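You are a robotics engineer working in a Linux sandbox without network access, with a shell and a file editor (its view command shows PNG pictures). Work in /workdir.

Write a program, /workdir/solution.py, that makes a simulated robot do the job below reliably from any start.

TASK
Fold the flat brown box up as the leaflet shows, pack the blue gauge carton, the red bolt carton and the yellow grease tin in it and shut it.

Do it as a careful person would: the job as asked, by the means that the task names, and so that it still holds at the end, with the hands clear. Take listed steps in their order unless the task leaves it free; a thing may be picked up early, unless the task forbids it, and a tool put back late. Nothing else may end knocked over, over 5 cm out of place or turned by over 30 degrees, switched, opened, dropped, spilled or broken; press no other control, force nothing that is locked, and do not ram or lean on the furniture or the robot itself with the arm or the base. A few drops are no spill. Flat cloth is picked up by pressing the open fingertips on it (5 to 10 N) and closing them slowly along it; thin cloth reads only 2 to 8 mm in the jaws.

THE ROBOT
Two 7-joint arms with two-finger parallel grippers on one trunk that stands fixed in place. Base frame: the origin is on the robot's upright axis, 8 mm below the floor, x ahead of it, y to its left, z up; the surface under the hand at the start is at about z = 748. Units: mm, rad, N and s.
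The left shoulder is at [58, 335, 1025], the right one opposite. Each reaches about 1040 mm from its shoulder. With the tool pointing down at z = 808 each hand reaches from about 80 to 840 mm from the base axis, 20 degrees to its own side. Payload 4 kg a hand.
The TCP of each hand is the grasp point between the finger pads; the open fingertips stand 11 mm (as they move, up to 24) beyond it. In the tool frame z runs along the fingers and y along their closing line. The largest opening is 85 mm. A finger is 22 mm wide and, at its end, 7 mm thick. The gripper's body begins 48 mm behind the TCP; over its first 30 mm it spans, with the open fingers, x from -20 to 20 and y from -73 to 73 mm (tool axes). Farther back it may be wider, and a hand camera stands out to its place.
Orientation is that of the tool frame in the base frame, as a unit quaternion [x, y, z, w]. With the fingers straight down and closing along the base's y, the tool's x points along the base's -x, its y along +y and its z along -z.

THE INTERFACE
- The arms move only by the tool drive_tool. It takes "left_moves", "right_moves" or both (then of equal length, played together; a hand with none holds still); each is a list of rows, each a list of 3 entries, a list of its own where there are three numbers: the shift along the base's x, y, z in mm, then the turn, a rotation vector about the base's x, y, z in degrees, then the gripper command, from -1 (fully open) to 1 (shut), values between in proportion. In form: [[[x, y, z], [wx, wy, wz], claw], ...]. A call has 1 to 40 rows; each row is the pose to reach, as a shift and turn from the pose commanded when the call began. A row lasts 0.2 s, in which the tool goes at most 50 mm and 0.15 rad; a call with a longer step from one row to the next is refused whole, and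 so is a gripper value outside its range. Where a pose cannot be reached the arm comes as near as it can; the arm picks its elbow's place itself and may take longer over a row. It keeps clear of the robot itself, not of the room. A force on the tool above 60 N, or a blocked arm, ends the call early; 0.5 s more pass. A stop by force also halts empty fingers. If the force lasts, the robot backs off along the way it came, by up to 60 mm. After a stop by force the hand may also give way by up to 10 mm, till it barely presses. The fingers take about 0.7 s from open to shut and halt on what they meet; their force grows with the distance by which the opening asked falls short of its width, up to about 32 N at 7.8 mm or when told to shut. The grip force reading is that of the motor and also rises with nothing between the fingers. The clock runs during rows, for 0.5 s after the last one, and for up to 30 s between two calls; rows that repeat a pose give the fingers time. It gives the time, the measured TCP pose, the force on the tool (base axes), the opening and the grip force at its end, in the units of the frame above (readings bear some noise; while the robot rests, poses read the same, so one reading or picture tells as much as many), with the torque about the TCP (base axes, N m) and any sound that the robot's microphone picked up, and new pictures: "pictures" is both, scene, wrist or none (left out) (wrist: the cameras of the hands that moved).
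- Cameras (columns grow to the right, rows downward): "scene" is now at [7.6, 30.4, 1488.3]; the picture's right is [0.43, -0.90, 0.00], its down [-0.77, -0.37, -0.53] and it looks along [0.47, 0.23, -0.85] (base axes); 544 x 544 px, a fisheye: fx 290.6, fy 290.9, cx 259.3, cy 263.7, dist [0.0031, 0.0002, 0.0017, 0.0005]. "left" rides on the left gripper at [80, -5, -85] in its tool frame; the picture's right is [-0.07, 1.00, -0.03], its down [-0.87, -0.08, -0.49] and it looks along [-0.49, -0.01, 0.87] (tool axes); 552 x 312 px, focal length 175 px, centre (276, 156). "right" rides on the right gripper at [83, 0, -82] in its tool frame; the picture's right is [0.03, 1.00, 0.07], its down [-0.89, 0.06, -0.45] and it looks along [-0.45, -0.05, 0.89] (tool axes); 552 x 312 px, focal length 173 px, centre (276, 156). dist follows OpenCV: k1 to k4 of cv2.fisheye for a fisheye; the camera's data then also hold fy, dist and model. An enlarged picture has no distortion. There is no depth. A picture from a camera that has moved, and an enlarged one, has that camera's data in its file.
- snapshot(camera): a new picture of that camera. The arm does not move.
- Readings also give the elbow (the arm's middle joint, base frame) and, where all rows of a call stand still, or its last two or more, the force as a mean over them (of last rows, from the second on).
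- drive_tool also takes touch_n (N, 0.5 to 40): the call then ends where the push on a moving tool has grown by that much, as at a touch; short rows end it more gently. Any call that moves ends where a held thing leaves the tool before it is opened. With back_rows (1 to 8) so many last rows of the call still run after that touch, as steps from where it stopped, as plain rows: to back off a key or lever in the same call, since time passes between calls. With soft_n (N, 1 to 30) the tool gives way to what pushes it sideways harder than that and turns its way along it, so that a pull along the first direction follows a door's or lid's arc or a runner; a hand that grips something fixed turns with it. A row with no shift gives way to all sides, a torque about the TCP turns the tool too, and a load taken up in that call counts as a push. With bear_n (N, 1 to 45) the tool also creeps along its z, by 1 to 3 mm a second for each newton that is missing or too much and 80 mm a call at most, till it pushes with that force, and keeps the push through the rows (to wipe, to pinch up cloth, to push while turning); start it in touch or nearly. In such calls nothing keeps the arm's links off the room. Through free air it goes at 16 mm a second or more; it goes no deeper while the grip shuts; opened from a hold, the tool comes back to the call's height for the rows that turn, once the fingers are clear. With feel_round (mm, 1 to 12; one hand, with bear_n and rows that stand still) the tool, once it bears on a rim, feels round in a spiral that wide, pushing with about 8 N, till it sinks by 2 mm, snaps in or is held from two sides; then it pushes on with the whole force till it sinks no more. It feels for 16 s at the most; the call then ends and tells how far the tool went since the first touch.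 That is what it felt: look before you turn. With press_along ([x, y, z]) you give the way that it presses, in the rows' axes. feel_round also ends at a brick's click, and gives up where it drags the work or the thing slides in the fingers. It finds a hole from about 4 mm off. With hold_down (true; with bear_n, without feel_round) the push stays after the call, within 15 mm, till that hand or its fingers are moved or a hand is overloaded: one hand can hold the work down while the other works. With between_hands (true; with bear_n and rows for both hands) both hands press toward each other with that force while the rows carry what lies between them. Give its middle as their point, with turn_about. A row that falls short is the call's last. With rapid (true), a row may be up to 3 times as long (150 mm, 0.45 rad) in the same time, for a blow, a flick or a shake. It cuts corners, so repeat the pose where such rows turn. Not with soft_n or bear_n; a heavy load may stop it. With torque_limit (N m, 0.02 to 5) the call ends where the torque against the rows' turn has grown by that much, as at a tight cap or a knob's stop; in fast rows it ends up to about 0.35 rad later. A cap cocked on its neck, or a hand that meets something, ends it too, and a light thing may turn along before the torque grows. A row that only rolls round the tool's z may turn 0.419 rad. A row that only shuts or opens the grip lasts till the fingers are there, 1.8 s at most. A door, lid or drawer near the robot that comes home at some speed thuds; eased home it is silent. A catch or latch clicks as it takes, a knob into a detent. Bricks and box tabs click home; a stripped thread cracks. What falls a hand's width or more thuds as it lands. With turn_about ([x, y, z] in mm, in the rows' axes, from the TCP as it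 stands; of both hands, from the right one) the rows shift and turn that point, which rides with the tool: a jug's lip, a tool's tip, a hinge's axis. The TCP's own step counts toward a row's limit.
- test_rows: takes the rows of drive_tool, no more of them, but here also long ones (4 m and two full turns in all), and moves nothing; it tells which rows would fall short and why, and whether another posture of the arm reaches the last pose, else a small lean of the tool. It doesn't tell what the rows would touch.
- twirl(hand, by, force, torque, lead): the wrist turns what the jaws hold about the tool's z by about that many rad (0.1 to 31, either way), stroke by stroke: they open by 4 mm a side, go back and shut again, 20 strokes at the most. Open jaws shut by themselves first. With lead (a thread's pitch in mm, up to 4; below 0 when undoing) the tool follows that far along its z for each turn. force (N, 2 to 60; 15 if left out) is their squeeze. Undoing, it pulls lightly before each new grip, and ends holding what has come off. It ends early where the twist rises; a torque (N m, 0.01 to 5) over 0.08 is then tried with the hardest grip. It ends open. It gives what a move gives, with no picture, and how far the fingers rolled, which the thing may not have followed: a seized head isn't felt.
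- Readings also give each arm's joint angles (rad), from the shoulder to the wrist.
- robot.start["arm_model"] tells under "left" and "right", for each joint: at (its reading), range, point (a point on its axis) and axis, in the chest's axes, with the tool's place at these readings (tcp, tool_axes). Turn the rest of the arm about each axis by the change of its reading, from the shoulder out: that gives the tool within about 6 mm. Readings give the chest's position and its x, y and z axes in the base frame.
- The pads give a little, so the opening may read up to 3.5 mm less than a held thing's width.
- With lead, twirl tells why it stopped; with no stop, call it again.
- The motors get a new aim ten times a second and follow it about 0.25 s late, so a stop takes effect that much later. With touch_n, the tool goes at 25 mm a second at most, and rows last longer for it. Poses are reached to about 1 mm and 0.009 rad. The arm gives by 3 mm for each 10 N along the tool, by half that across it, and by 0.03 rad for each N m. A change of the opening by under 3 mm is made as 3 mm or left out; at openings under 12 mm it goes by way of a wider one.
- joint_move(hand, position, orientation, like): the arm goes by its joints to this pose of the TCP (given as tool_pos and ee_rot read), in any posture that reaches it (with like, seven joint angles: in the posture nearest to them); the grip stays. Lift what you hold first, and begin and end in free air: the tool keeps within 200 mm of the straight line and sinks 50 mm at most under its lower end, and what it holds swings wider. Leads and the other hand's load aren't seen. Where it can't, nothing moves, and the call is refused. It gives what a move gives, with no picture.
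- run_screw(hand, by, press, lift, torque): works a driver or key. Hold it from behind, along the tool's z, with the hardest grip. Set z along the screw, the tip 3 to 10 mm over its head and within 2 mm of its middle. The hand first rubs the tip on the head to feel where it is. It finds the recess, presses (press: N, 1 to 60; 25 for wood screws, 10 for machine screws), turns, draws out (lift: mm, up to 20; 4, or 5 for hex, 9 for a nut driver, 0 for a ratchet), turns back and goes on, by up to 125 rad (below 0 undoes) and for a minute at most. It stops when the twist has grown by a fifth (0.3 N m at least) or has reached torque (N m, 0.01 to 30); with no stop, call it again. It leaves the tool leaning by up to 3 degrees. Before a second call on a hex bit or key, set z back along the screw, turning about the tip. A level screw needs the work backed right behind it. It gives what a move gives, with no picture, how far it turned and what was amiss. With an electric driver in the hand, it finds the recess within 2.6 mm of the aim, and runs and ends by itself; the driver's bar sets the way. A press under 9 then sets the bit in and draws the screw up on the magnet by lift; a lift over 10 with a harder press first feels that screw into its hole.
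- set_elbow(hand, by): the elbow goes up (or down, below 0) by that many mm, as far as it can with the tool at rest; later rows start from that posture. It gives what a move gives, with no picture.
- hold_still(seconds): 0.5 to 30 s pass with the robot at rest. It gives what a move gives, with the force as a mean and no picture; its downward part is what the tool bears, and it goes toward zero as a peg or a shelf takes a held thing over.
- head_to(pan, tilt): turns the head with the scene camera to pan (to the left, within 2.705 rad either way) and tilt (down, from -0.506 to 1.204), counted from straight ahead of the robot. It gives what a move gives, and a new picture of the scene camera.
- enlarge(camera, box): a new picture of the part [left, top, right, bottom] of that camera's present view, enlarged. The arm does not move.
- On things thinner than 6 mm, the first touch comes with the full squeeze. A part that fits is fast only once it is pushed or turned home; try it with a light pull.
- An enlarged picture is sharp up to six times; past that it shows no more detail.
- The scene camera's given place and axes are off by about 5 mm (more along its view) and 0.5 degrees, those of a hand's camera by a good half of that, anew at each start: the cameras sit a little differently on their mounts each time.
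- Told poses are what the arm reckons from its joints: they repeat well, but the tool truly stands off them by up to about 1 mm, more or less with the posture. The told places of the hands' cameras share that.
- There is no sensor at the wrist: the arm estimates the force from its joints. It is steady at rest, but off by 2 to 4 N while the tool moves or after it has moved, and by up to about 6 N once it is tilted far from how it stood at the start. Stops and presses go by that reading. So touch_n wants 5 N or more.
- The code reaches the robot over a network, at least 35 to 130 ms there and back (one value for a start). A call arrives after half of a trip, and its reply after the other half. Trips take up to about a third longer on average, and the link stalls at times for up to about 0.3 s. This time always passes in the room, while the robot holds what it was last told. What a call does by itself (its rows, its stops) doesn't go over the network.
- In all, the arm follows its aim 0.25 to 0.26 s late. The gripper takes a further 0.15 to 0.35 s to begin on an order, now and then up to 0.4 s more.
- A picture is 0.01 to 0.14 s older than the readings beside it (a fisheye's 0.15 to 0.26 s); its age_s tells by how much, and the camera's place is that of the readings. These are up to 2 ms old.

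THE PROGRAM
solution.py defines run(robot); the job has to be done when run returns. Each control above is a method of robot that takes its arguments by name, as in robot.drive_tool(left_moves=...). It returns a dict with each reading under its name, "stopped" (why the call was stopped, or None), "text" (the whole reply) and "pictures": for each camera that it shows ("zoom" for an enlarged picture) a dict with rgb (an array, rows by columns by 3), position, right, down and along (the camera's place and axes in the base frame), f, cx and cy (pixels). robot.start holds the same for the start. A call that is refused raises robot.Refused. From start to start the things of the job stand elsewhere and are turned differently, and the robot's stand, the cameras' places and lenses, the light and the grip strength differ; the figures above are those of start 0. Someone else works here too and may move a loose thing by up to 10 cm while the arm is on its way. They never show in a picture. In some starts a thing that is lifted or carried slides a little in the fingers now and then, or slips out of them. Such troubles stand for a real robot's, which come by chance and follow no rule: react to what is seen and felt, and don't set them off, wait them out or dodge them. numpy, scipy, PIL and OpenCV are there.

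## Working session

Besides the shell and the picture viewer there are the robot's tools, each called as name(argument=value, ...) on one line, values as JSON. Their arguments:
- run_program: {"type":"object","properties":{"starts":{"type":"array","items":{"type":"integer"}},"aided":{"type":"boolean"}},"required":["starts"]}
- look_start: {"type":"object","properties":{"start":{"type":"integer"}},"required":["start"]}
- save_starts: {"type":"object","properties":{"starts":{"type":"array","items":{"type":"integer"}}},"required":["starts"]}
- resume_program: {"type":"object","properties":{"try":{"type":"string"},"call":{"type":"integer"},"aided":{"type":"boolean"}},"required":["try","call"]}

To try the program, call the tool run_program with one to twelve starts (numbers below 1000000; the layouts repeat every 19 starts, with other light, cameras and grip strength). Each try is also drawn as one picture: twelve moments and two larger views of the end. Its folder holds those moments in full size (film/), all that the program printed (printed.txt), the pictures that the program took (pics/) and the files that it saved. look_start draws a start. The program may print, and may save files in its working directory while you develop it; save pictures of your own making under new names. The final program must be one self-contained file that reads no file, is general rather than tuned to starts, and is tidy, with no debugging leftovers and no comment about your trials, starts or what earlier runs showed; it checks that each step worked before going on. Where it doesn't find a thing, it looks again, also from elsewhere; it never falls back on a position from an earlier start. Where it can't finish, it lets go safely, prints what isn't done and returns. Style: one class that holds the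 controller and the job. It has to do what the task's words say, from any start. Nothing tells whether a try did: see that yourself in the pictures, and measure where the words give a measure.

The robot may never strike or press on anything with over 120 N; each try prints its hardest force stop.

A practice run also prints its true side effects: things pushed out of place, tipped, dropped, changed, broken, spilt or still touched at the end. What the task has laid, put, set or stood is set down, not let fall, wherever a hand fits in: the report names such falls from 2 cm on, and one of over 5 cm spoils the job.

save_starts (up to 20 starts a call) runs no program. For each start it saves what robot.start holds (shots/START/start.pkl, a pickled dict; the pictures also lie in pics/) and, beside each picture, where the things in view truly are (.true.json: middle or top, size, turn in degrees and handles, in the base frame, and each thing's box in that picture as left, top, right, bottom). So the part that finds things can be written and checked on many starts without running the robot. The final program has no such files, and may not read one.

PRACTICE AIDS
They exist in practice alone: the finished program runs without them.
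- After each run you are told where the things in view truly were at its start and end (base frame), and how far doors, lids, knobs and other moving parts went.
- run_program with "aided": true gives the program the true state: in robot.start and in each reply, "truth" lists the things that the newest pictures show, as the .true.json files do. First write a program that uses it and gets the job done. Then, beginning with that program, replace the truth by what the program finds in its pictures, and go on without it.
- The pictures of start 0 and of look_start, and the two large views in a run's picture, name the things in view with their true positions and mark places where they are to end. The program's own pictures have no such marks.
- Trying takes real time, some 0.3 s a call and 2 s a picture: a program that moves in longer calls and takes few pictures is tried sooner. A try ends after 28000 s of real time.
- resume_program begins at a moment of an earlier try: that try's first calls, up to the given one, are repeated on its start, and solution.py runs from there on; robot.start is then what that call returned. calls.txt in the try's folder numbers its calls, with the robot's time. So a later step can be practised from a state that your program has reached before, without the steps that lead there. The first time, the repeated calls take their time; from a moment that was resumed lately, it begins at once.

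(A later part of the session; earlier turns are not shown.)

```bash
cd /workdir && cat src/p4_pack.py; cat dev.py; cat mk.sh; cat sm.py; cat ed.py; cat last.sh; cat lg.sh
```

```text
    # ------------------------------------------------------------------ packing

    def survey(self):
        """Where the articles lie that are not yet packed; looks closer where one is not seen."""
        wanted, found = [name for name in ARTICLES if name not in self.packed], {}
        for shift, half in (((60, 0, 0), 130), ((80, 220, 0), 100), ((80, -220, 0), 100)):
            if len(found) < len(wanted):
                view = self.look(WORK_AREA + shift, half)
                seen = {name: self.find_article(view, name) for name in wanted}
                found = {**{name: article for name, article in seen.items() if article}, **found}
        return found

    def plan_grip(self, name, articles):
        """The best way to take an article: (cost, hand, azimuth in the base frame, lean, width)."""
        article, options = articles[name], []
        is_round = name.endswith("tin")
        for twist in range(0, 360, 15 if is_round else 90):
            azimuth = twist if is_round else article["heading"] + twist
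            lengthwise = not is_round and twist % 180 == 90
            width = article["length" if lengthwise else "width"]
            room = 20
            for other in (articles[key] for key in articles if key != name):
                corners = [polar(x, azimuth) + polar(s * (width / 2 + y), azimuth + 90)
                           for x in (-16, 0, 12) for y in (6, 20) for s in (1, -1)]
                corners = (corners + (article["middle"] - other["middle"])[:2]) @ turn(other["heading"])[:2, :2]
                room = min(room, (np.abs(corners) - (other["length"] / 2, other["width"] / 2)).max(1).min())
            for hand, shoulder in SHOULDERS.items():
                for lean in (10, 17, 24, 31, 38):
                    wrist = article["middle"] + (0, 0, 9) - 310 * attitude(azimuth, lean, azimuth + 180)[:, 2]
                    stretch = np.linalg.norm(wrist - shoulder)
                    wound = abs(wrap(azimuth - heading(article["middle"] - shoulder)))
                    if stretch < 722:
                        cost = (stretch / 150 + lean / 12 + wound / 150 + 4 * (lengthwise or lean > 25)
                                + max(0, 6 - room) / 2 + 20 * (room < 0))
                        options.append((cost, hand, azimuth, lean, width))
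        return min(options, default=None)

    def grip_gently(self, hand, width):
        """Closes a little farther each time until the pads just hold: a full grip crushes a carton."""
        opening = min(width + 3, 81)
        while opening > width - 7:
            self.set_jaws(hand, opening + 4, opening)
            force = self.reading[f"{hand}_gripper_force"]
            blocked = self.reading[f"{hand}_gripper_width"] - opening
            if force > 4.4 or (force > 2.5 and blocked > 0.95):
                return
            opening -= 0.3 if force > 2 or blocked > 0.7 else 0.55
        raise RuntimeError("the fingers closed on nothing")

    def set_jaws(self, hand, *openings):
        rows = [[[0, 0, 0], [0, 0, 0], float(max(1 - opening / 42.5, -1))] for opening in openings for _ in range(3)]
        self.call("drive_tool", **{f"{hand}_moves": rows})
        self.opening[hand] = min(openings[-1], 85)

    def pick_up(self, name, articles):
        """Checks the article's place from just above it, then grips it. Returns the grip."""
        for _ in range(4):
            grip = self.plan_grip(name, articles)
            if not grip:
                raise RuntimeError(f"the {name} is out of reach")
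            _, hand, azimuth, lean, width = grip
            self.park("left" if hand == "right" else "right")
            rotation = self.waypoint((self.pose[:3], attitude(azimuth, lean, azimuth + 180)), 0)[1]
            before, opening = articles[name], min(width + 13, 85)
            self.fly(hand, (self.to_box(before["middle"]) + (0, 0, 50), rotation, 85), 190 if self.tip(hand)[2] > 100 else 70)
            articles[name] = article = self.find_article(self.look_from(hand), name)
            if not article:
                raise RuntimeError(f"the {name} is not where it was")
            turned = 0 if name.endswith("tin") else wrap(article["heading"] - before["heading"], 180)
            if np.linalg.norm(article["middle"] - before["middle"]) < 10 and abs(turned) < 8:
                break
        else:
            raise RuntimeError(f"the {name} does not stay in place")
        width = article["length" if width > before["width"] else "width"]
        rotation, place = turn(self.mirror * turned) @ rotation, self.to_box(article["middle"])
        self.move(hand, [(place + (0, 0, 34), rotation, opening)] * 3, 60)
        low = 5 + 11 * np.sin(np.radians(lean))
        if self.move(hand, [(place + (0, 0, low), rotation, opening)], 15, touch_n=6) and self.tip(hand)[2] > low + 4:
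            raise RuntimeError("a finger came down on something")
        self.grip_gently(hand, width)
        return hand, lean > 25 or width > article["width"]

    def set_down(self, hand, height):
        """Lowers the held article until it stands, lets go and lifts the hand."""
        place, rotation, opening = self.here(hand)
        self.move(hand, [((*place[:2], height + 5), rotation, opening)], 60)
        self.touch(hand, [((*place[:2], height - 1.5), rotation, opening)], 5)
        self.set_jaws(hand, opening + 7)
        self.move(hand, [self.here(hand, (0, 0, 55))], 80)

    def free_spot(self, name, articles):
        """A bare place beside the tray's far wall, for taking an article anew."""
        others = [self.to_box(articles[key]["middle"])[:2] for key in articles if key != name]
        spots = [np.array([x, y]) for x in (145, 170, 195) for y in range(-120, 121, 20)]
        return max(spots, key=lambda spot: min([np.linalg.norm(spot - other) for other in others] + [105])
                   - 0.3 * spot[0] - 0.02 * np.linalg.norm(spot - self.to_box(articles[name]["middle"])[:2]))

    def pack_article(self, name, articles):
        hand, awkward = self.pick_up(name, articles)
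        start, rotation, opening = self.here(hand)
        if awkward:
            spot = self.free_spot(name, articles)
            radial = heading(spot - self.to_box(SHOULDERS[hand])[:2])
            long_side = heading(self.axes().T @ np.append(polar(1, articles[name]["heading"]), 0))
            rotation = turn(np.clip(wrap(radial - long_side, 180), -50, 50)) @ rotation
            self.fly(hand, ((*spot, start[2] + 27), rotation, opening), start[2] + 27)
            self.set_down(hand, start[2])
            return
        *slot, azimuth = SLOTS[name]
        rotation = turn(azimuth - heading(rotation[:, 0])) @ rotation
        height = start[2] + 58
        if start[1] > 60:  # round the open lid
            self.fly(hand, ((np.sign(start[0]) * 175, 40, height), rotation, opening), height)
        self.fly(hand, ((*slot, height), rotation, opening), height)
        self.set_down(hand, start[2] + BOARD)

    def in_tray(self, view, name):
        """Whether the article's colour shows on the tray's floor, clear of where the lid's parts go."""
        weights, threshold, (length, width) = ARTICLES[name]
        floor = self.plane((0, 5, BOARD + ARTICLE_HEIGHT), (70, 60), 2)
        coloured = self.sample(view, view["tone"], self.to_base(floor))[..., :2] @ weights > threshold
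        return 4 * coloured.sum() > 0.4 * length * width

    def pack(self):
        for _ in range(12):
            self.park_both()
            view = self.track()
            self.packed = [name for name in ARTICLES if self.in_tray(view, name)]
            if len(self.packed) == len(ARTICLES):
                return
            articles = self.survey()
            grips = {name: self.plan_grip(name, articles) for name in ARTICLES if name in articles}
            ready = sorted((name for name in grips if grips[name]), key=lambda name: grips[name][0] > 20)
            if not ready:
                continue
            try:
                self.pack_article(ready[0], articles)
            except RuntimeError as trouble:
                print(f"pack the {ready[0]}: {trouble}")
        raise RuntimeError("not in the box: " + ", ".join(name for name in ARTICLES if name not in self.packed))

    # ------------------------------------------------------------------ shutting

    def astride_lid(self, slope, gap=0):
        """The open lid hand with one pad on the lid and the other as a stop behind the back wall."""
        point = polar(70, slope) + polar(BOARD / 2, slope - 90) + (0, WALL + BOARD / 2)
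        lean = np.degrees(np.arccos((BOARD / 2 + gap - point[0]) / 80))
        return self.across(np.array([0, END_Y]), 90, 0)(point, lean, 80, 80)

    def swing_lid(self):
        """Brings the lid over until its wings are inside, while the front hand holds the tray by its rim."""
        hand, helper = self.lid_hand, self.front_hand
        front, back = self.across(np.array([0, -END_Y]), -90, 0), self.across(np.array([0, END_Y]), 90, 0)

        def pushing(radius, slope, opening):
            standoff = BOARD / 2 + max(0, 7 * np.sin(np.radians(slope - 130)))
            return back(polar(radius, slope) + polar(standoff, slope - 90) + (0, WALL + BOARD / 2), 50, opening, opening + 7)

        self.fly(helper, front((-6, 56), 45, 22, 22))
        self.touch(helper, [front((-6, 42), 45, 22, 22)], 5)
        self.move(helper, [self.here(helper, (0, 0, -6))], 10)
        self.fly(hand, back((200, 70), 50, 0, 7), 190)
        self.move(hand, [back(polar(160, angle), 50, 0, 7) for angle in range(25, 76, 10)] + [pushing(85, 90, 0)], 80)
        self.move(hand, [pushing(75, 105, 30), pushing(75, 120, 60), pushing(76, 132, 80), pushing(77, 142, 80),
                         self.astride_lid(147, 3)], 30)

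    def tuck_flap(self):
        """The front hand bends the flap in behind the front wall while the lid comes down."""
        hand, helper = self.lid_hand, self.front_hand
        front = self.across(np.array([0, -END_Y]), -90, 0)

        def on_flap(slope, flap, radius):
            y, z = polar(LID, slope) + polar(radius, slope + flap) + polar(BOARD / 2, slope + flap - 90)
            return front((-(2 * END_Y + 4 + y), z + WALL + BOARD / 2), 45, 22, 29)  # the back wall yields 4 mm

        self.move(helper, [front((-3, 58), 45, 22, 22), front((35, 70), 45, 22, 29), front((35, 100), 45, 22, 29)], 60)
        self.move(hand, [self.astride_lid(153, 1), self.astride_lid(159)], 25)
        self.move(helper, [on_flap(159, flap, 28) for flap in (25, 40, 55, 70, 85, 98)], 25)
        for asked, *finger in ((165, 163, 101, 28), (169, 165, 101, 25), (171, 166, 100, 22), (173, 168, 96, 18)):
            self.drive({hand: [self.astride_lid(asked)], helper: [on_flap(*finger)]}, 25)
        self.move(helper, [front((60, 90), 45, 22, 29)], 80)
        self.move(hand, [self.astride_lid(177, 2)] + [self.astride_lid(182, 3)] * 10, 15)
        self.move(hand, [self.astride_lid(175, 6), self.astride_lid(160, 10)], 30)

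    def shut(self):
        def close(_):
            self.swing_lid()
            self.tuck_flap()

        def stays_shut():
            self.park_both()
            self.wait(3)
            self.folds.update({"back wall": 88, "lid": 92, "flap": 88})
            return 86 <= self.fit_fold(self.track(), "lid") <= 98

        self.ensure("shut the lid", close, stays_shut, 1)

    # ------------------------------------------------------------------ the job

    def run(self):
        steps = [
            ("lay the blank out", self.lay_out),
            ("raise the sides", self.raise_sides),
            ("fold the ears in", self.fold_ears),
            ("roll and lock the front wall", self.fold_front),
            ("raise the back wall", self.raise_back),
            ("fold the lid's flap and wings", self.fold_lid_parts),
            ("pack the articles", self.pack),
            ("shut the lid", self.shut),
        ]
        for index, (_, step) in enumerate(steps):
            try:
                step()
            except (RuntimeError, self.robot.Refused) as trouble:
                print(f"Gave up: {trouble}. Not done: {', '.join(name for name, _ in steps[index:])}.")
                return
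        print("The box is folded, packed and shut.")


def run(robot):
    BoxPacker(robot).run()


# ---------------------------------------------------------------- development wrapper
import pickle, sys, traceback
SHORT={'left side':'Ls','right side':'Rs','left front ear':'LFe','right front ear':'RFe','left back ear':'LBe','right back ear':'RBe','front wall':'F','wall top':'T','inner wall':'I','back wall':'B','lid':'Lid','left lid wing':'Lw','right lid wing':'Rw','lid flap':'Fl'}
def log(*a):
    with open('log.txt','a') as f: f.write(' '.join(map(str,a)).replace(', ',',')+'\n')
def print(*a): log('!',*a)
r1=lambda v: np.round(np.array(v,float),1).tolist()
def caller():
    f=sys._getframe(2)
    while f.f_code.co_name in('move','drive','touch','call','<lambda>'): f=f.f_back
    return f.f_code.co_name
class Dev(BoxPacker):
    n=0; T={}; old={}; seen=[]
    def call(s,control,**a):
        r=super().call(control,**a); s.n+=1
        s.now={t['name']:t for t in r.get('truth',[])}; s.T.update(s.now)
        x=[l for l in r['text'].split('\n') if l and not l.startswith(('left_','right_','left joints','right joints','clock','chest','head','picture','stops so')) and 'times; it' not in l and 'as was asked' not in l and control not in('enlarge','snapshot') and 'bear_n' not in a]
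        if x: log('! TXT',s.n,caller(),' '.join(x)[:220])
        return r
    def ang(s):
        b=s.now.get('flat brown box')
        new={v:f"{s.now['flat brown box '+k]['now']:.0f}".replace('-0','0') for k,v in SHORT.items() if 'flat brown box '+k in s.now}
        if b: new['box']=f"{b['centre']},{b['yaw']},{b['tilt']}".replace('.0','')
        out=' '.join(f'{k}={v}' for k,v in new.items() if s.old.get(k,'0')!=v); s.old.update(new); return out
    def drive(s,ways,speed,**o):
        try: return super().drive(ways,speed,**o)
        finally:
            h=list(ways)[0]; F=lambda h:np.round(s.axes().T@s.reading[h+'_ft_force']).astype(int).tolist()
            log(' ',s.n,caller(),h[0],r1(s.tip(h)),'F',F(h),F('left' if h=='right' else 'right'),'w',s.reading[h+'_gripper_width'],s.ang(),'STOP' if s.reading['stopped'] else '',np.degrees(s.reading[h+'_joint angles']).astype(int).tolist() if caller()=='fly' else '')
    def set_jaws(s,h,*w):
        super().set_jaws(h,*w); log(' ',s.n,'jaws',round(w[-1],2),s.reading[h+'_gripper_width'],s.reading[h+'_gripper_force'])
    def err(s,tag):
        b=s.now.get('flat brown box')
        if b and s.lying=='floor': log('*',s.n,tag,r1(s.pose[:3]+[0,0,1.5]-b['centre']),r1(wrap(s.pose[3]-b['yaw'])))
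        else: log('*',s.n,tag,'at',r1(s.pose))
    def track(s):
        v=super().track(); s.err('track'); return v
    def calibrate(s,h):
        super().calibrate(h); s.err('calib'); log('  hand',{h:r1(e) for h,e in s.hand_error.items()})
    def fit_pose(s,v,p,free=(0,1,3)):
        q,m=super().fit_pose(v,p,free); log('  fit',r1(q),round(float(m),2)); return q,m
    def fit_fold(s,v,name):
        a=super().fit_fold(v,name); far,near=('right','left') if s.mirror>0 else ('left','right')
        log('*',s.n,'fold',name,a,s.now.get('flat brown box '+name.replace('far',far).replace('near',near),{}).get('now')); return a
    def find_article(s,v,name,level=0.):
        a=super().find_article(v,name,level); t=s.now.get(name)
        if a and t: log('*',s.n,name.split()[0],r1((a['middle']-t['centre'])[:2]),r1([a['length']-t['size'][0],a['width']-t['size'][1]]),'' if 'tin' in name else r1(wrap(a['heading']-t['yaw'],180)))
        else: log('*',s.n,name.split()[0],a and {k:r1(x) for k,x in a.items()})
        return a
    def choose_place(s,v):
        g=super().choose_place(v); log('* goal',r1(g),'from',r1(s.pose)); return g
    def pick_up(s,name,articles):
        g=s.plan_grip(name,articles); log('* grip',name,g and (g[1],r1([g[0],*g[2:]]))); return super().pick_up(name,articles)
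    def state(s):
        return {k:v for k,v in s.__dict__.items() if k not in('robot','reading','now')}|{'scene':s.scene and {**s.scene,'rgb':np.zeros((544,1))}}
STEPS=['lay_out','raise_sides','fold_ears','fold_front','raise_back','fold_lid_parts','pack','shut']
def staged(name):
    def f(s):
        if STEPS.index(name)<STEPS.index(FIRST) or STEPS.index(name)>STEPS.index(LAST): return
        log('#',name,'call',s.n,'t',s.reading['clock']); open(f'state_{name}.txt','w').write(pickle.dumps(s.state()).hex()); getattr(BoxPacker,name)(s)
    return f
for _n in STEPS: setattr(Dev,_n,staged(_n))
def run(robot):
    d=Dev(robot)
    if STATE: d.__dict__.update(pickle.loads(bytes.fromhex(STATE)))
    try: exp(d) if 'exp' in globals() else d.run()
    except Exception: log('! CRASH',traceback.format_exc()[-900:])
    log('# end',d.n,d.reading['clock'],' '.join(f'{k}={v}' for k,v in d.old.items()))
#!/bin/bash
# mk.sh final | mk.sh [last] | mk.sh RUN first [last]
cat src/p*.py > solution.py
if [ "$1" != final ]; then
  cat dev.py >> solution.py
  if [[ "$1" =~ ^[0-9] ]]; then d=$(ls -d runs/$1*); echo "FIRST='$2'; LAST='${3:-shut}'; STATE='$(cat $d/state_$2.txt)'" >> solution.py; grep "^# $2" $d/log.txt
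  else echo "FIRST='lay_out'; LAST='${1:-shut}'; STATE=None" >> solution.py; fi
  [ -n "$EXP" ] && cat $EXP >> solution.py
fi
python3 -m py_compile solution.py
import sys,glob,re
run=sys.argv[1] if len(sys.argv)>1 else sorted(glob.glob('runs/*'))[-1][5:8]
for d in sorted(glob.glob(f'runs/{run}*'),key=lambda d:int(d.split('start')[1])):
    print('==',d[5:]); seen=set(); stage=''
    for l in open(d+'/log.txt'):
        l=l.rstrip()
        if l.startswith('# end'): print(l[:170])
        elif l.startswith('#'): stage=l.split()[1]+'@'+l.split()[3]
        elif l.startswith('!') and 'heard: click,click' not in l and 'roll_front stopped in row' not in l:
            k=re.sub(r'[\d.]+','',l)
            if k not in seen: print(stage,l[1:].replace('out of reach,approached as far as the arm can','OOR').replace(' (1 is at the shoulder)','').split('Not done')[0][:900 if 'CRASH' in l else 170])
            seen.add(k)
        elif not l.startswith((' ','*','!')): print(l)
        elif ' fold ' in l and l.startswith('*') and 'None' not in l and abs(float(l.split()[-1])-float(l.split()[-2]))>6: print(l)
        elif ' track [' in l and max(abs(float(v)) for v in re.findall(r'-?\d+\.\d',l))>3 and stage[:3]!='lay': print(stage,l)
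import glob
def rep(old,new,count=1):
    hits=[p for p in sorted(glob.glob('src/p*.py'))+['dev.py'] if old in open(p).read()]
    assert len(hits)==1,(hits,old)
    t=open(hits[0]).read(); assert count==0 or t.count(old)==count,(t.count(old),old)
    open(hits[0],'w').write(t.replace(old,new))
def fn(name,new):
    "replace a whole method"
    import re
    for p in sorted(glob.glob('src/p*.py')):
        t=open(p).read(); m=re.search(r'(    @staticmethod\n)?    def '+name+r'\(',t)
        if m:
            e=re.search(r'\n\n(    (def |@|# ---)|\ndef )',t[m.end():]); end=m.end()+e.start()+1 if e else len(t.rstrip('\n'))+1
            open(p,'w').write(t[:m.start()]+new.strip('\n')+'\n'+t[end:] if new.strip() else t[:m.start()]+t[end+1:]); return
    raise KeyError(name)
#!/bin/bash
d=$(ls -d runs/* | tail -1); echo $d; cat $d/log.txt | cut -c1-${2:-330}
python3 -c "
from tools import *
f=[x for x in sorted(glob.glob('$d/pics/*.png')) if '/000_' not in x and 'scene' not in x]
if f: sheet(f[-${3:-6}:],'pics/s.png',${1:-3} if len(f)!=4 else 2,w=(1260//${1:-3} if len(f)>2 else None))
"
#!/bin/bash
# lg.sh [run-glob] [exclude regex]
d=$(ls -d runs/${1:-*} | tail -1); grep -v "^  fit \|^  [0-9]* fly ${2:+\\|$2}" $d/log.txt | cut -c1-${W:-170}
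```

```bash
cd /workdir; ls; ./lg.sh 046_start18 | sed -n '/^# fold_front/,$p'; echo; ./lg.sh 046_start1 | sed -n '/^# fold_front/,$p'
```

```text
__pycache__
dev.py
dry.py
ed.py
kin.py
last.sh
lay.py
lg.sh
lib.py
mk.sh
old
pics
runs
shots
sm.py
solution.py
src
st1.py
st2.py
st3.py
start0
t1.py
t2.py
t3.py
tools.py
vt.py
x.py
# fold_front call 109 t 307.8
* 110 track [-0.8,-0.3,-0.4] 0.3
  112 pry l [-0.8,-137.6,23.0] F [2,-2,0] [-2,3,34] w 84.8   
  113 pry l [-0.8,-135.2,6.0] F [2,-1,1] [-2,3,34] w 84.8   
  114 pry l [-1.0,-135.5,3.3] F [1,-1,0] [-2,3,33] w 84.8  STOP 
  115 pry l [0.3,-127.4,2.9] F [1,-3,1] [-1,3,33] w 85.1  STOP 
  116 pry l [0.2,-121.4,18.5] F [2,-14,2] [-2,7,34] w 85.7 F=1 T=9 I=9 box=[476,10,750],179,0  
  117 pry l [0.2,-135.8,12.3] F [1,-2,0] [-2,7,34] w 84.8 F=0 T=1 I=1  
  118 pry l [-0.0,-134.7,5.0] F [1,-3,1] [-1,7,34] w 84.8   
  119 pry l [0.5,-134.7,3.4] F [1,-2,1] [-2,7,34] w 84.8 box=[476,11,750],179,0 STOP 
  120 pry l [-0.0,-125.1,3.0] F [1,-4,0] [-1,6,34] w 85.1  STOP 
  121 pry l [-0.2,-106.2,39.5] F [-1,-12,8] [-1,7,34] w 85.7 T=21 I=33 box=[476,10,750],179,0  
  122 pry l [-0.9,-130.7,22.4] F [1,0,-1] [-1,6,34] w 84.8 T=8 I=14  
  123 curl_front l [-0.3,-150.0,9.3] F [1,-1,-1] [-1,6,33] w 40.3 box=[477,11,750],179,0  
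  124 curl_front l [-0.6,-54.0,71.0] F [2,-4,2] [0,6,33] w 40.9 Ls=78 LFe=87 RFe=87 F=79 T=14 I=19  
  125 curl_front l [-0.4,-139.1,114.4] F [2,-1,1] [0,5,33] w 40.3 LFe=80 RFe=84 F=39 T=8 I=14  
  127 roll_front l [-0.9,-77.2,46.4] F [0,-4,1] [-1,4,35] w 50.7 Rs=77 LFe=106 RFe=106 F=94 T=14 I=17  
  128 roll_front l [-0.6,-64.9,51.9] F [3,-3,1] [-1,5,35] w 51.5 LFe=105 RFe=105 F=93  
  129 roll_front l [-0.5,-55.6,53.5] F [1,-4,1] [0,5,35] w 51.5 Ls=77 LFe=106 RFe=106 F=94 T=16 I=21  
  130 roll_front l [-0.5,-53.2,50.5] F [2,-1,5] [-1,5,35] w 46.5 T=21 I=28  
  131 roll_front l [-0.4,-52.2,45.6] F [3,-1,8] [-1,4,34] w 44.5 LFe=105 RFe=105 F=93 T=29 I=31  
  132 roll_front l [0.1,-54.8,38.7] F [0,-4,9] [-1,5,35] w 40.0 LFe=106 RFe=107 F=94 T=28 I=27  
  133 roll_front l [0.4,-59.3,32.2] F [0,-7,14] [-1,5,35] w 34.7 Ls=78 Rs=78 LFe=96 RFe=96 F=92 T=20 I=59  
  134 roll_front l [0.8,-60.8,30.0] F [-2,-5,26] [0,5,34] w 33.3 Ls=79 Rs=79 F=91 T=21 I=64  
  135 roll_front l [0.9,-61.9,29.7] F [-2,-2,29] [0,5,34] w 33.3 LFe=94 RFe=94 F=89 T=24 I=63  
  136 roll_front l [1.0,-62.6,29.7] F [-1,-1,29] [0,4,34] w 33.3 LFe=93 RFe=92 F=88 T=26  
  137 roll_front l [1.1,-63.0,29.6] F [-1,-1,29] [0,5,34] w 33.6 LFe=92 I=62  
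  138 lock_front l [0.9,-64.2,29.7] F [-2,-1,27] [0,4,34] w 33.6 LFe=89 RFe=89 F=87 T=28  
  139 lock_front l [1.5,-66.3,26.7] F [-5,-5,31] [0,4,34] w 35.3 Ls=80 Rs=80 LFe=88 RFe=88 F=84 T=26 I=71  
  140 lock_front l [1.2,-67.7,26.2] F [-2,-4,19] [0,4,34] w 35.3 F=83 T=23 I=75  
  141 lock_front l [1.4,-68.2,26.1] F [-6,-6,31] [0,4,34] w 35.6 T=22 I=77  
! TXT 142 lock_front stopped in row 6 (left hand): the held thing left the tool; the commanded pose is now the measured one
  143 lock_front l [0.0,-68.1,70.2] F [2,-1,-1] [0,4,35] w 35.6 LFe=86 RFe=86 F=74 T=13 I=46  
! lock the front wall: the inner wall does not lie against the front wall
  144 park l [0.1,-68.2,70.1] F [2,-1,0] [0,4,34] w 50.7 LFe=80 RFe=84 F=54 I=45  
! lock the front wall: not yet done
! Gave up: could not lock the front wall. Not done: roll and lock the front wall,raise the back wall,fold the lid's flap and wings,pack the articles,shut the lid.
# end 145 390.4 Ls=80 RFe=84 LBe=81 F=53 T=13 I=45 B=0 Lid=0 Lw=0 Fl=0 box=[477,12,750],179,0 Rs=80 LFe=80 RBe=81 Rw=0

# fold_front call 110 t 320.1
* 111 track [-0.3,-0.1,-0.5] -0.0
  113 pry r [-0.4,-137.8,23.5] F [0,1,0] [-1,3,34] w 85.3   
  114 pry r [-0.4,-135.6,5.7] F [2,0,0] [0,3,34] w 85.3   
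  115 pry r [-0.4,-135.4,3.5] F [0,0,0] [0,3,34] w 85.3  STOP 
  116 pry r [0.6,-127.3,3.0] F [0,-1,0] [0,3,34] w 85.3  STOP 
  117 pry r [0.3,-122.6,20.1] F [1,-15,2] [-1,4,34] w 85.7 T=10 I=11 box=[418,74,748],-5,0  
  118 pry r [-0.5,-135.7,13.3] F [1,2,-1] [-1,4,34] w 85.3 T=1 I=1  
  119 pry r [-0.1,-135.3,5.1] F [1,1,1] [-1,4,34] w 85.3   
  120 pry r [-0.2,-134.5,3.9] F [0,0,1] [-1,4,34] w 85.3  STOP 
  121 pry r [-0.5,-126.7,3.4] F [0,-2,0] [0,4,34] w 85.3  STOP 
  122 pry r [0.3,-107.6,40.1] F [-3,-10,8] [0,4,34] w 85.7 T=21 I=34 box=[419,74,748],-5,0  
  123 pry r [0.3,-132.1,23.5] F [0,0,-1] [0,4,34] w 85.3 F=1 T=7 I=14  
  124 curl_front r [0.3,-151.4,9.9] F [0,-1,-1] [0,4,34] w 39.7   
  125 curl_front r [1.1,-55.0,71.8] F [2,-2,2] [0,4,34] w 39.7 F=44 T=57 I=38  
  126 curl_front r [0.4,-140.5,114.9] F [0,1,-2] [0,4,34] w 39.7 F=19 T=27 I=18  
  128 roll_front r [0.7,-77.7,46.3] F [0,-1,1] [0,4,34] w 50.4 Ls=78 Rs=77 LFe=89 RFe=89 F=81 T=45 I=27  
  129 roll_front r [0.4,-64.7,52.2] F [0,-2,-2] [0,4,34] w 50.0 Rs=78 LFe=94 RFe=95 F=88 T=38 I=24  
  130 roll_front r [0.8,-54.9,54.0] F [0,-1,0] [0,4,34] w 50.4 Ls=79 LFe=98 RFe=99 F=91  
  131 roll_front r [0.8,-54.7,48.9] F [-2,0,1] [0,4,34] w 45.1 Ls=81 Rs=80 LFe=96 RFe=97 F=87 T=48 I=34  
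  132 roll_front r [1.2,-52.0,44.9] F [0,1,6] [0,4,34] w 42.4 Ls=82 Rs=82 LFe=99 RFe=100 F=90 I=45  
  133 roll_front r [1.2,-54.1,37.5] F [-1,3,5] [0,4,34] w 39.7 Ls=85 Rs=85 LFe=94 RFe=94 F=89 T=60 I=52  
  134 roll_front r [1.6,-55.8,28.0] F [0,2,5] [0,4,33] w 32.8 Ls=86 Rs=86 LFe=93 RFe=93 F=90 T=62 I=73  
  135 roll_front r [2.1,-61.6,20.2] F [-1,1,7] [0,4,34] w 22.5 Ls=87 Rs=87 LFe=90 RFe=90 F=89 I=95  
  136 roll_front r [2.2,-65.7,16.0] F [0,0,5] [0,4,34] w 13.2 Ls=88 Rs=88 F=90 T=64 I=109  
  137 roll_front r [2.3,-67.6,15.3] F [2,3,4] [0,4,34] w 9.2 T=66 I=114  
  138 roll_front r [2.3,-67.6,15.3] F [2,2,4] [0,4,34] w 9.2   
  139 lock_front r [1.4,-68.0,14.2] F [3,1,1] [0,3,34] w 9.2 T=61 I=119 box=[419,73,748],-5,0  
  140 lock_front r [1.3,-67.9,69.3] F [0,0,-1] [1,3,33] w 0.0 Ls=84 Rs=83 LFe=82 RFe=82 F=52 T=36 I=68  
  142 lock_front r [0.9,-65.2,54.9] F [0,1,2] [1,3,33] w 0.0 Ls=86 Rs=86 LFe=84 RFe=84 F=52 I=79 STOP 
  143 lock_front r [0.8,-63.3,50.9] F [-3,3,12] [1,3,33] w 0.0 Ls=89 Rs=89 LFe=87 RFe=87 F=54 I=84  
  144 lock_front r [0.8,-63.0,50.4] F [-3,2,16] [1,3,33] w 0.0   
  145 lock_front r [1.0,-62.3,49.5] F [-3,2,18] [1,3,33] w 0.0 Ls=90 Rs=90 LFe=88 RFe=88 F=55 I=85  
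  147 lock_front r [44.1,-67.9,55.9] F [0,-1,2] [0,3,36] w 0.0 Rs=84 LFe=83 RFe=83 I=76 STOP 
  148 lock_front r [44.0,-65.4,52.0] F [0,-1,12] [1,3,35] w 0.0 Ls=88 Rs=88 LFe=86 RFe=86 F=54 I=81  
  149 lock_front r [43.9,-64.7,50.6] F [-2,1,13] [1,3,35] w 0.0 Ls=89 Rs=89 LFe=87 RFe=87 I=83  
  150 lock_front r [44.0,-64.2,49.8] F [-3,2,16] [1,3,35] w 0.0 Ls=90 Rs=90 F=55 I=84  
  152 lock_front r [-44.4,-66.9,56.7] F [0,0,2] [1,3,36] w 0.0 Rs=84 LFe=83 RFe=83 F=53 I=75 STOP 
  153 lock_front r [-44.6,-64.4,52.7] F [-3,2,11] [1,3,35] w 0.0 Ls=87 Rs=87 LFe=85 RFe=85 F=54 I=80  
  154 lock_front r [-44.3,-63.5,50.9] F [-4,3,16] [1,3,35] w 0.0 Ls=88 Rs=88 LFe=86 RFe=86 F=55 I=83  
  155 lock_front r [-44.3,-63.1,50.4] F [-5,3,19] [1,3,35] w 0.0 Ls=89 Rs=89 LFe=87 RFe=87  
! lock the front wall: not yet done
! Gave up: could not lock the front wall. Not done: roll and lock the front wall,raise the back wall,fold the lid's flap and wings,pack the articles,shut the lid.
# end 156 411.0 Ls=84 RFe=82 LBe=83 B=0 Lid=0 Lw=0 Rw=0 Fl=0 box=[419,73,748],-5,0 Rs=83 LFe=82 RBe=82 F=52 T=38 I=68
```

```bash
cd /workdir && ./lg.sh 046_start0 | sed -n '/^# fold_front/,/^# raise_back/p'; ./lg.sh 046_start13 | sed -n '/^# fold_front/,/^# raise_back/p'; ls runs/046_start0 runs/046_start0/film
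```

```text
# fold_front call 112 t 321.5
* 113 track [-0.8,0.2,-1.0] -0.2
  115 pry r [0.6,-136.5,23.5] F [1,2,1] [-4,2,34] w 85.2   
  116 pry r [0.8,-135.0,5.9] F [0,2,1] [-4,2,34] w 85.2   
  117 pry r [0.7,-134.7,3.3] F [-1,2,1] [-4,2,34] w 85.2  STOP 
  118 pry r [-0.1,-127.9,3.0] F [2,-1,-1] [-4,2,34] w 85.2  STOP 
  119 pry r [0.6,-123.3,20.1] F [0,-15,1] [-3,2,34] w 85.6 T=10 I=11 box=[498,-54,750],0,0  
  120 pry r [-0.0,-136.5,12.5] F [0,1,1] [-3,2,34] w 85.2 T=1 I=1  
  121 pry r [-0.0,-135.5,5.0] F [1,0,1] [-3,2,34] w 85.2   
  122 pry r [-0.6,-135.5,3.5] F [2,0,1] [-3,2,34] w 85.2  STOP 
  123 pry r [0.7,-127.0,3.1] F [3,-2,0] [-3,2,34] w 85.2  STOP 
  124 pry r [1.1,-108.9,40.2] F [1,-12,7] [-3,2,34] w 85.6 T=35 I=18 box=[498,-54,750],-1,0  
  125 pry r [-0.8,-132.7,23.1] F [0,1,0] [-3,2,34] w 85.2 T=15 I=5  
  126 curl_front r [0.7,-151.6,10.4] F [0,1,0] [-3,2,33] w 40.4   
  127 curl_front r [0.5,-55.1,71.3] F [1,-2,2] [-3,2,34] w 40.8 F=42 T=78 I=16  
  128 curl_front r [0.3,-142.3,114.9] F [0,2,-1] [-3,2,33] w 40.4 F=17 T=39 I=5  
  130 roll_front r [0.2,-78.2,46.6] F [3,-2,2] [-3,1,33] w 50.8 Rs=78 LFe=87 RFe=88 F=74 T=66 I=10  
  131 roll_front r [-0.2,-65.1,52.2] F [0,-1,1] [-3,1,33] w 50.8 LFe=95 RFe=95 F=85 T=54 I=8  
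  132 roll_front r [0.4,-56.2,54.2] F [0,0,1] [-3,2,33] w 50.8 Ls=79 LFe=99 RFe=100 F=89 T=53  
  133 roll_front r [0.6,-54.9,49.4] F [2,2,3] [-3,2,33] w 45.2 Ls=82 Rs=82 LFe=104 RFe=104 F=90 T=62 I=11  
  134 roll_front r [0.8,-53.8,44.8] F [-1,2,4] [-2,1,33] w 42.8 Ls=86 Rs=86 LFe=105 RFe=105 T=73 I=14  
  135 roll_front r [0.8,-54.7,37.6] F [0,0,4] [-3,1,33] w 40.0 Ls=90 Rs=90 LFe=97 RFe=94 F=89 T=90 I=16  
! TXT 136 roll_front stopped in row 3 (right hand): the held thing left the tool; the commanded pose is now the measured one
  136 roll_front r [0.7,-56.8,31.1] F [0,-1,3] [-4,2,35] w 33.2 LFe=90 RFe=90 T=97 I=28 STOP 
! TXT 137 roll_front stopped in row 4 (right hand): the held thing left the tool; the commanded pose is now the measured one
  137 roll_front r [1.3,-61.4,19.0] F [1,3,1] [-4,2,35] w 23.2 I=57 STOP 
  138 roll_front r [1.5,-63.2,19.0] F [0,5,11] [-3,2,35] w 20.0 T=93 I=67  
  139 roll_front r [1.1,-64.0,19.3] F [-1,6,9] [-3,2,35] w 18.8 Ls=89 Rs=89 T=88 I=74 box=[499,-54,750],-1,0  
  140 roll_front r [1.1,-64.1,19.3] F [0,6,11] [-3,2,35] w 18.4 I=75 box=[499,-55,750],-1,0  
  141 lock_front r [0.6,-65.4,16.8] F [0,4,0] [-3,1,35] w 16.4 T=78 I=90  
  142 lock_front r [0.4,-69.2,12.1] F [1,2,7] [-3,1,35] w 9.2 Ls=88 Rs=88 F=90 T=71 I=109  
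  143 lock_front r [-0.1,-69.1,69.3] F [1,0,0] [-3,1,35] w 0.0 T=75 I=104  
! TXT 145 lock_front heard: click,click
  145 lock_front r [-0.5,-66.9,50.8] F [-1,0,2] [-3,1,35] w 0.0 Ls=89 Rs=89 T=81 I=98 STOP 
  146 lock_front r [-0.6,-66.3,50.1] F [-6,0,19] [-2,0,34] w 0.0 T=83 I=96  
# raise_back call 147 t 401.3
# fold_front call 108 t 328.3
* 109 track [-0.8,-0.7,-1.6] 0.7
  111 pry r [0.1,-137.8,22.7] F [-1,-1,-1] [-3,1,34] w 84.6   
  112 pry r [0.1,-136.0,5.9] F [-1,-2,-1] [-3,1,34] w 84.6 box=[543,9,745],-12,0  
  113 pry r [-0.1,-135.9,3.3] F [-1,-2,-2] [-3,1,34] w 84.6  STOP 
  114 pry r [0.6,-127.1,3.0] F [-1,-3,0] [-3,1,33] w 85.0  STOP 
  115 pry r [1.5,-122.0,18.9] F [-1,-15,0] [-4,3,34] w 85.4 T=10 I=10 box=[543,10,745],-12,0  
  116 pry r [0.3,-136.0,12.9] F [-1,-1,-1] [-3,3,34] w 84.6 T=1 I=1 box=[544,10,745],-12,0  
  117 pry r [-0.2,-134.9,5.2] F [-1,-1,-1] [-3,3,34] w 84.6   
  118 pry r [-0.2,-134.9,3.3] F [-1,-1,-1] [-3,3,34] w 84.6  STOP 
  119 pry r [0.3,-125.5,3.0] F [0,-3,-1] [-3,3,34] w 84.6  STOP 
  120 pry r [0.9,-108.1,38.3] F [-2,-12,5] [-3,3,33] w 85.4 T=24 I=27 box=[544,11,745],-12,0  
  121 pry r [-0.1,-131.3,22.4] F [-1,-1,-1] [-3,3,34] w 84.6 F=1 T=9 I=10  
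  122 curl_front r [0.0,-151.1,9.5] F [-2,-3,-3] [-3,3,33] w 40.2 box=[544,10,745],-12,0  
  123 curl_front r [0.3,-54.0,70.6] F [1,-3,-1] [-2,3,33] w 40.6 F=40 T=71 I=26  
  124 curl_front r [0.3,-140.6,114.6] F [-1,-2,-2] [-2,3,33] w 40.2 F=16 T=35 I=12  
  126 roll_front r [0.2,-77.5,46.5] F [-2,-5,0] [-2,3,33] w 50.7 LFe=85 RFe=86 F=72 T=62 I=20  
  127 roll_front r [-0.5,-64.4,52.2] F [-2,-5,-1] [-2,3,33] w 50.3 LFe=92 RFe=92 F=83 T=51 I=17  
  128 roll_front r [0.2,-55.5,53.8] F [-2,-5,-2] [-2,3,33] w 50.3 Ls=79 LFe=96 RFe=97 F=87 T=50 I=16  
  129 roll_front r [-0.0,-53.5,49.5] F [-1,-3,2] [-2,3,33] w 45.6 Ls=81 Rs=81 LFe=98 RFe=99 F=86 T=59 I=22  
  130 roll_front r [-0.0,-53.9,44.9] F [-2,-2,4] [-2,3,33] w 41.0 Ls=85 Rs=85 RFe=98 F=85 T=69 I=26  
  131 roll_front r [-0.1,-54.5,36.9] F [0,-2,2] [-2,2,35] w 38.2 Ls=89 Rs=88 LFe=93 RFe=91 F=88 T=84  
  132 roll_front r [-0.1,-56.4,29.5] F [-1,-1,4] [-1,2,34] w 33.5 Ls=90 Rs=90 LFe=90 RFe=90 T=97 I=32  
! TXT 133 roll_front stopped in row 3 (right hand): the held thing left the tool; the commanded pose is now the measured one
  133 roll_front r [0.8,-59.9,22.2] F [-2,0,-1] [-2,2,34] w 22.2 F=89 I=55 STOP 
  134 roll_front r [0.7,-62.0,21.7] F [-3,3,10] [-1,2,34] w 18.7 T=93 I=68  
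  135 roll_front r [0.8,-63.2,21.9] F [-3,2,10] [-1,2,34] w 16.4 T=83 I=82  
  136 roll_front r [0.9,-63.6,22.0] F [-4,1,11] [-1,2,34] w 15.2 T=80 I=88  
  137 lock_front r [-0.5,-66.5,15.7] F [1,2,-2] [-2,2,35] w 9.4 Ls=88 Rs=88 F=90 T=70 I=110  
  138 lock_front r [0.1,-68.6,69.8] F [-1,-1,-3] [-2,2,35] w 0.0 T=73 I=105  
! TXT 140 lock_front heard: click,click
  140 lock_front r [0.2,-66.9,50.4] F [-1,-2,-1] [-2,2,34] w 0.0 Ls=89 Rs=89 T=81 I=98 STOP 
  141 lock_front r [-0.0,-65.9,49.6] F [-5,-3,14] [-1,2,34] w 0.0 LFe=91 RFe=91 F=91  
# raise_back call 142 t 404.6
runs/046_start0:
calls.txt
film
film.png
log.txt
pics
printed.txt
solution.py
state_fold_ears.txt
state_fold_front.txt
state_fold_lid_parts.txt
state_lay_out.txt
state_pack.txt
state_raise_back.txt
state_raise_sides.txt

runs/046_start0/film:
00_0s.png
01_20s.png
02_58s.png
03_90s.png
04_115s.png
05_154s.png
06_239s.png
07_304s.png
08_377s.png
09_467s.png
10_612s.png
11_729s.png
```

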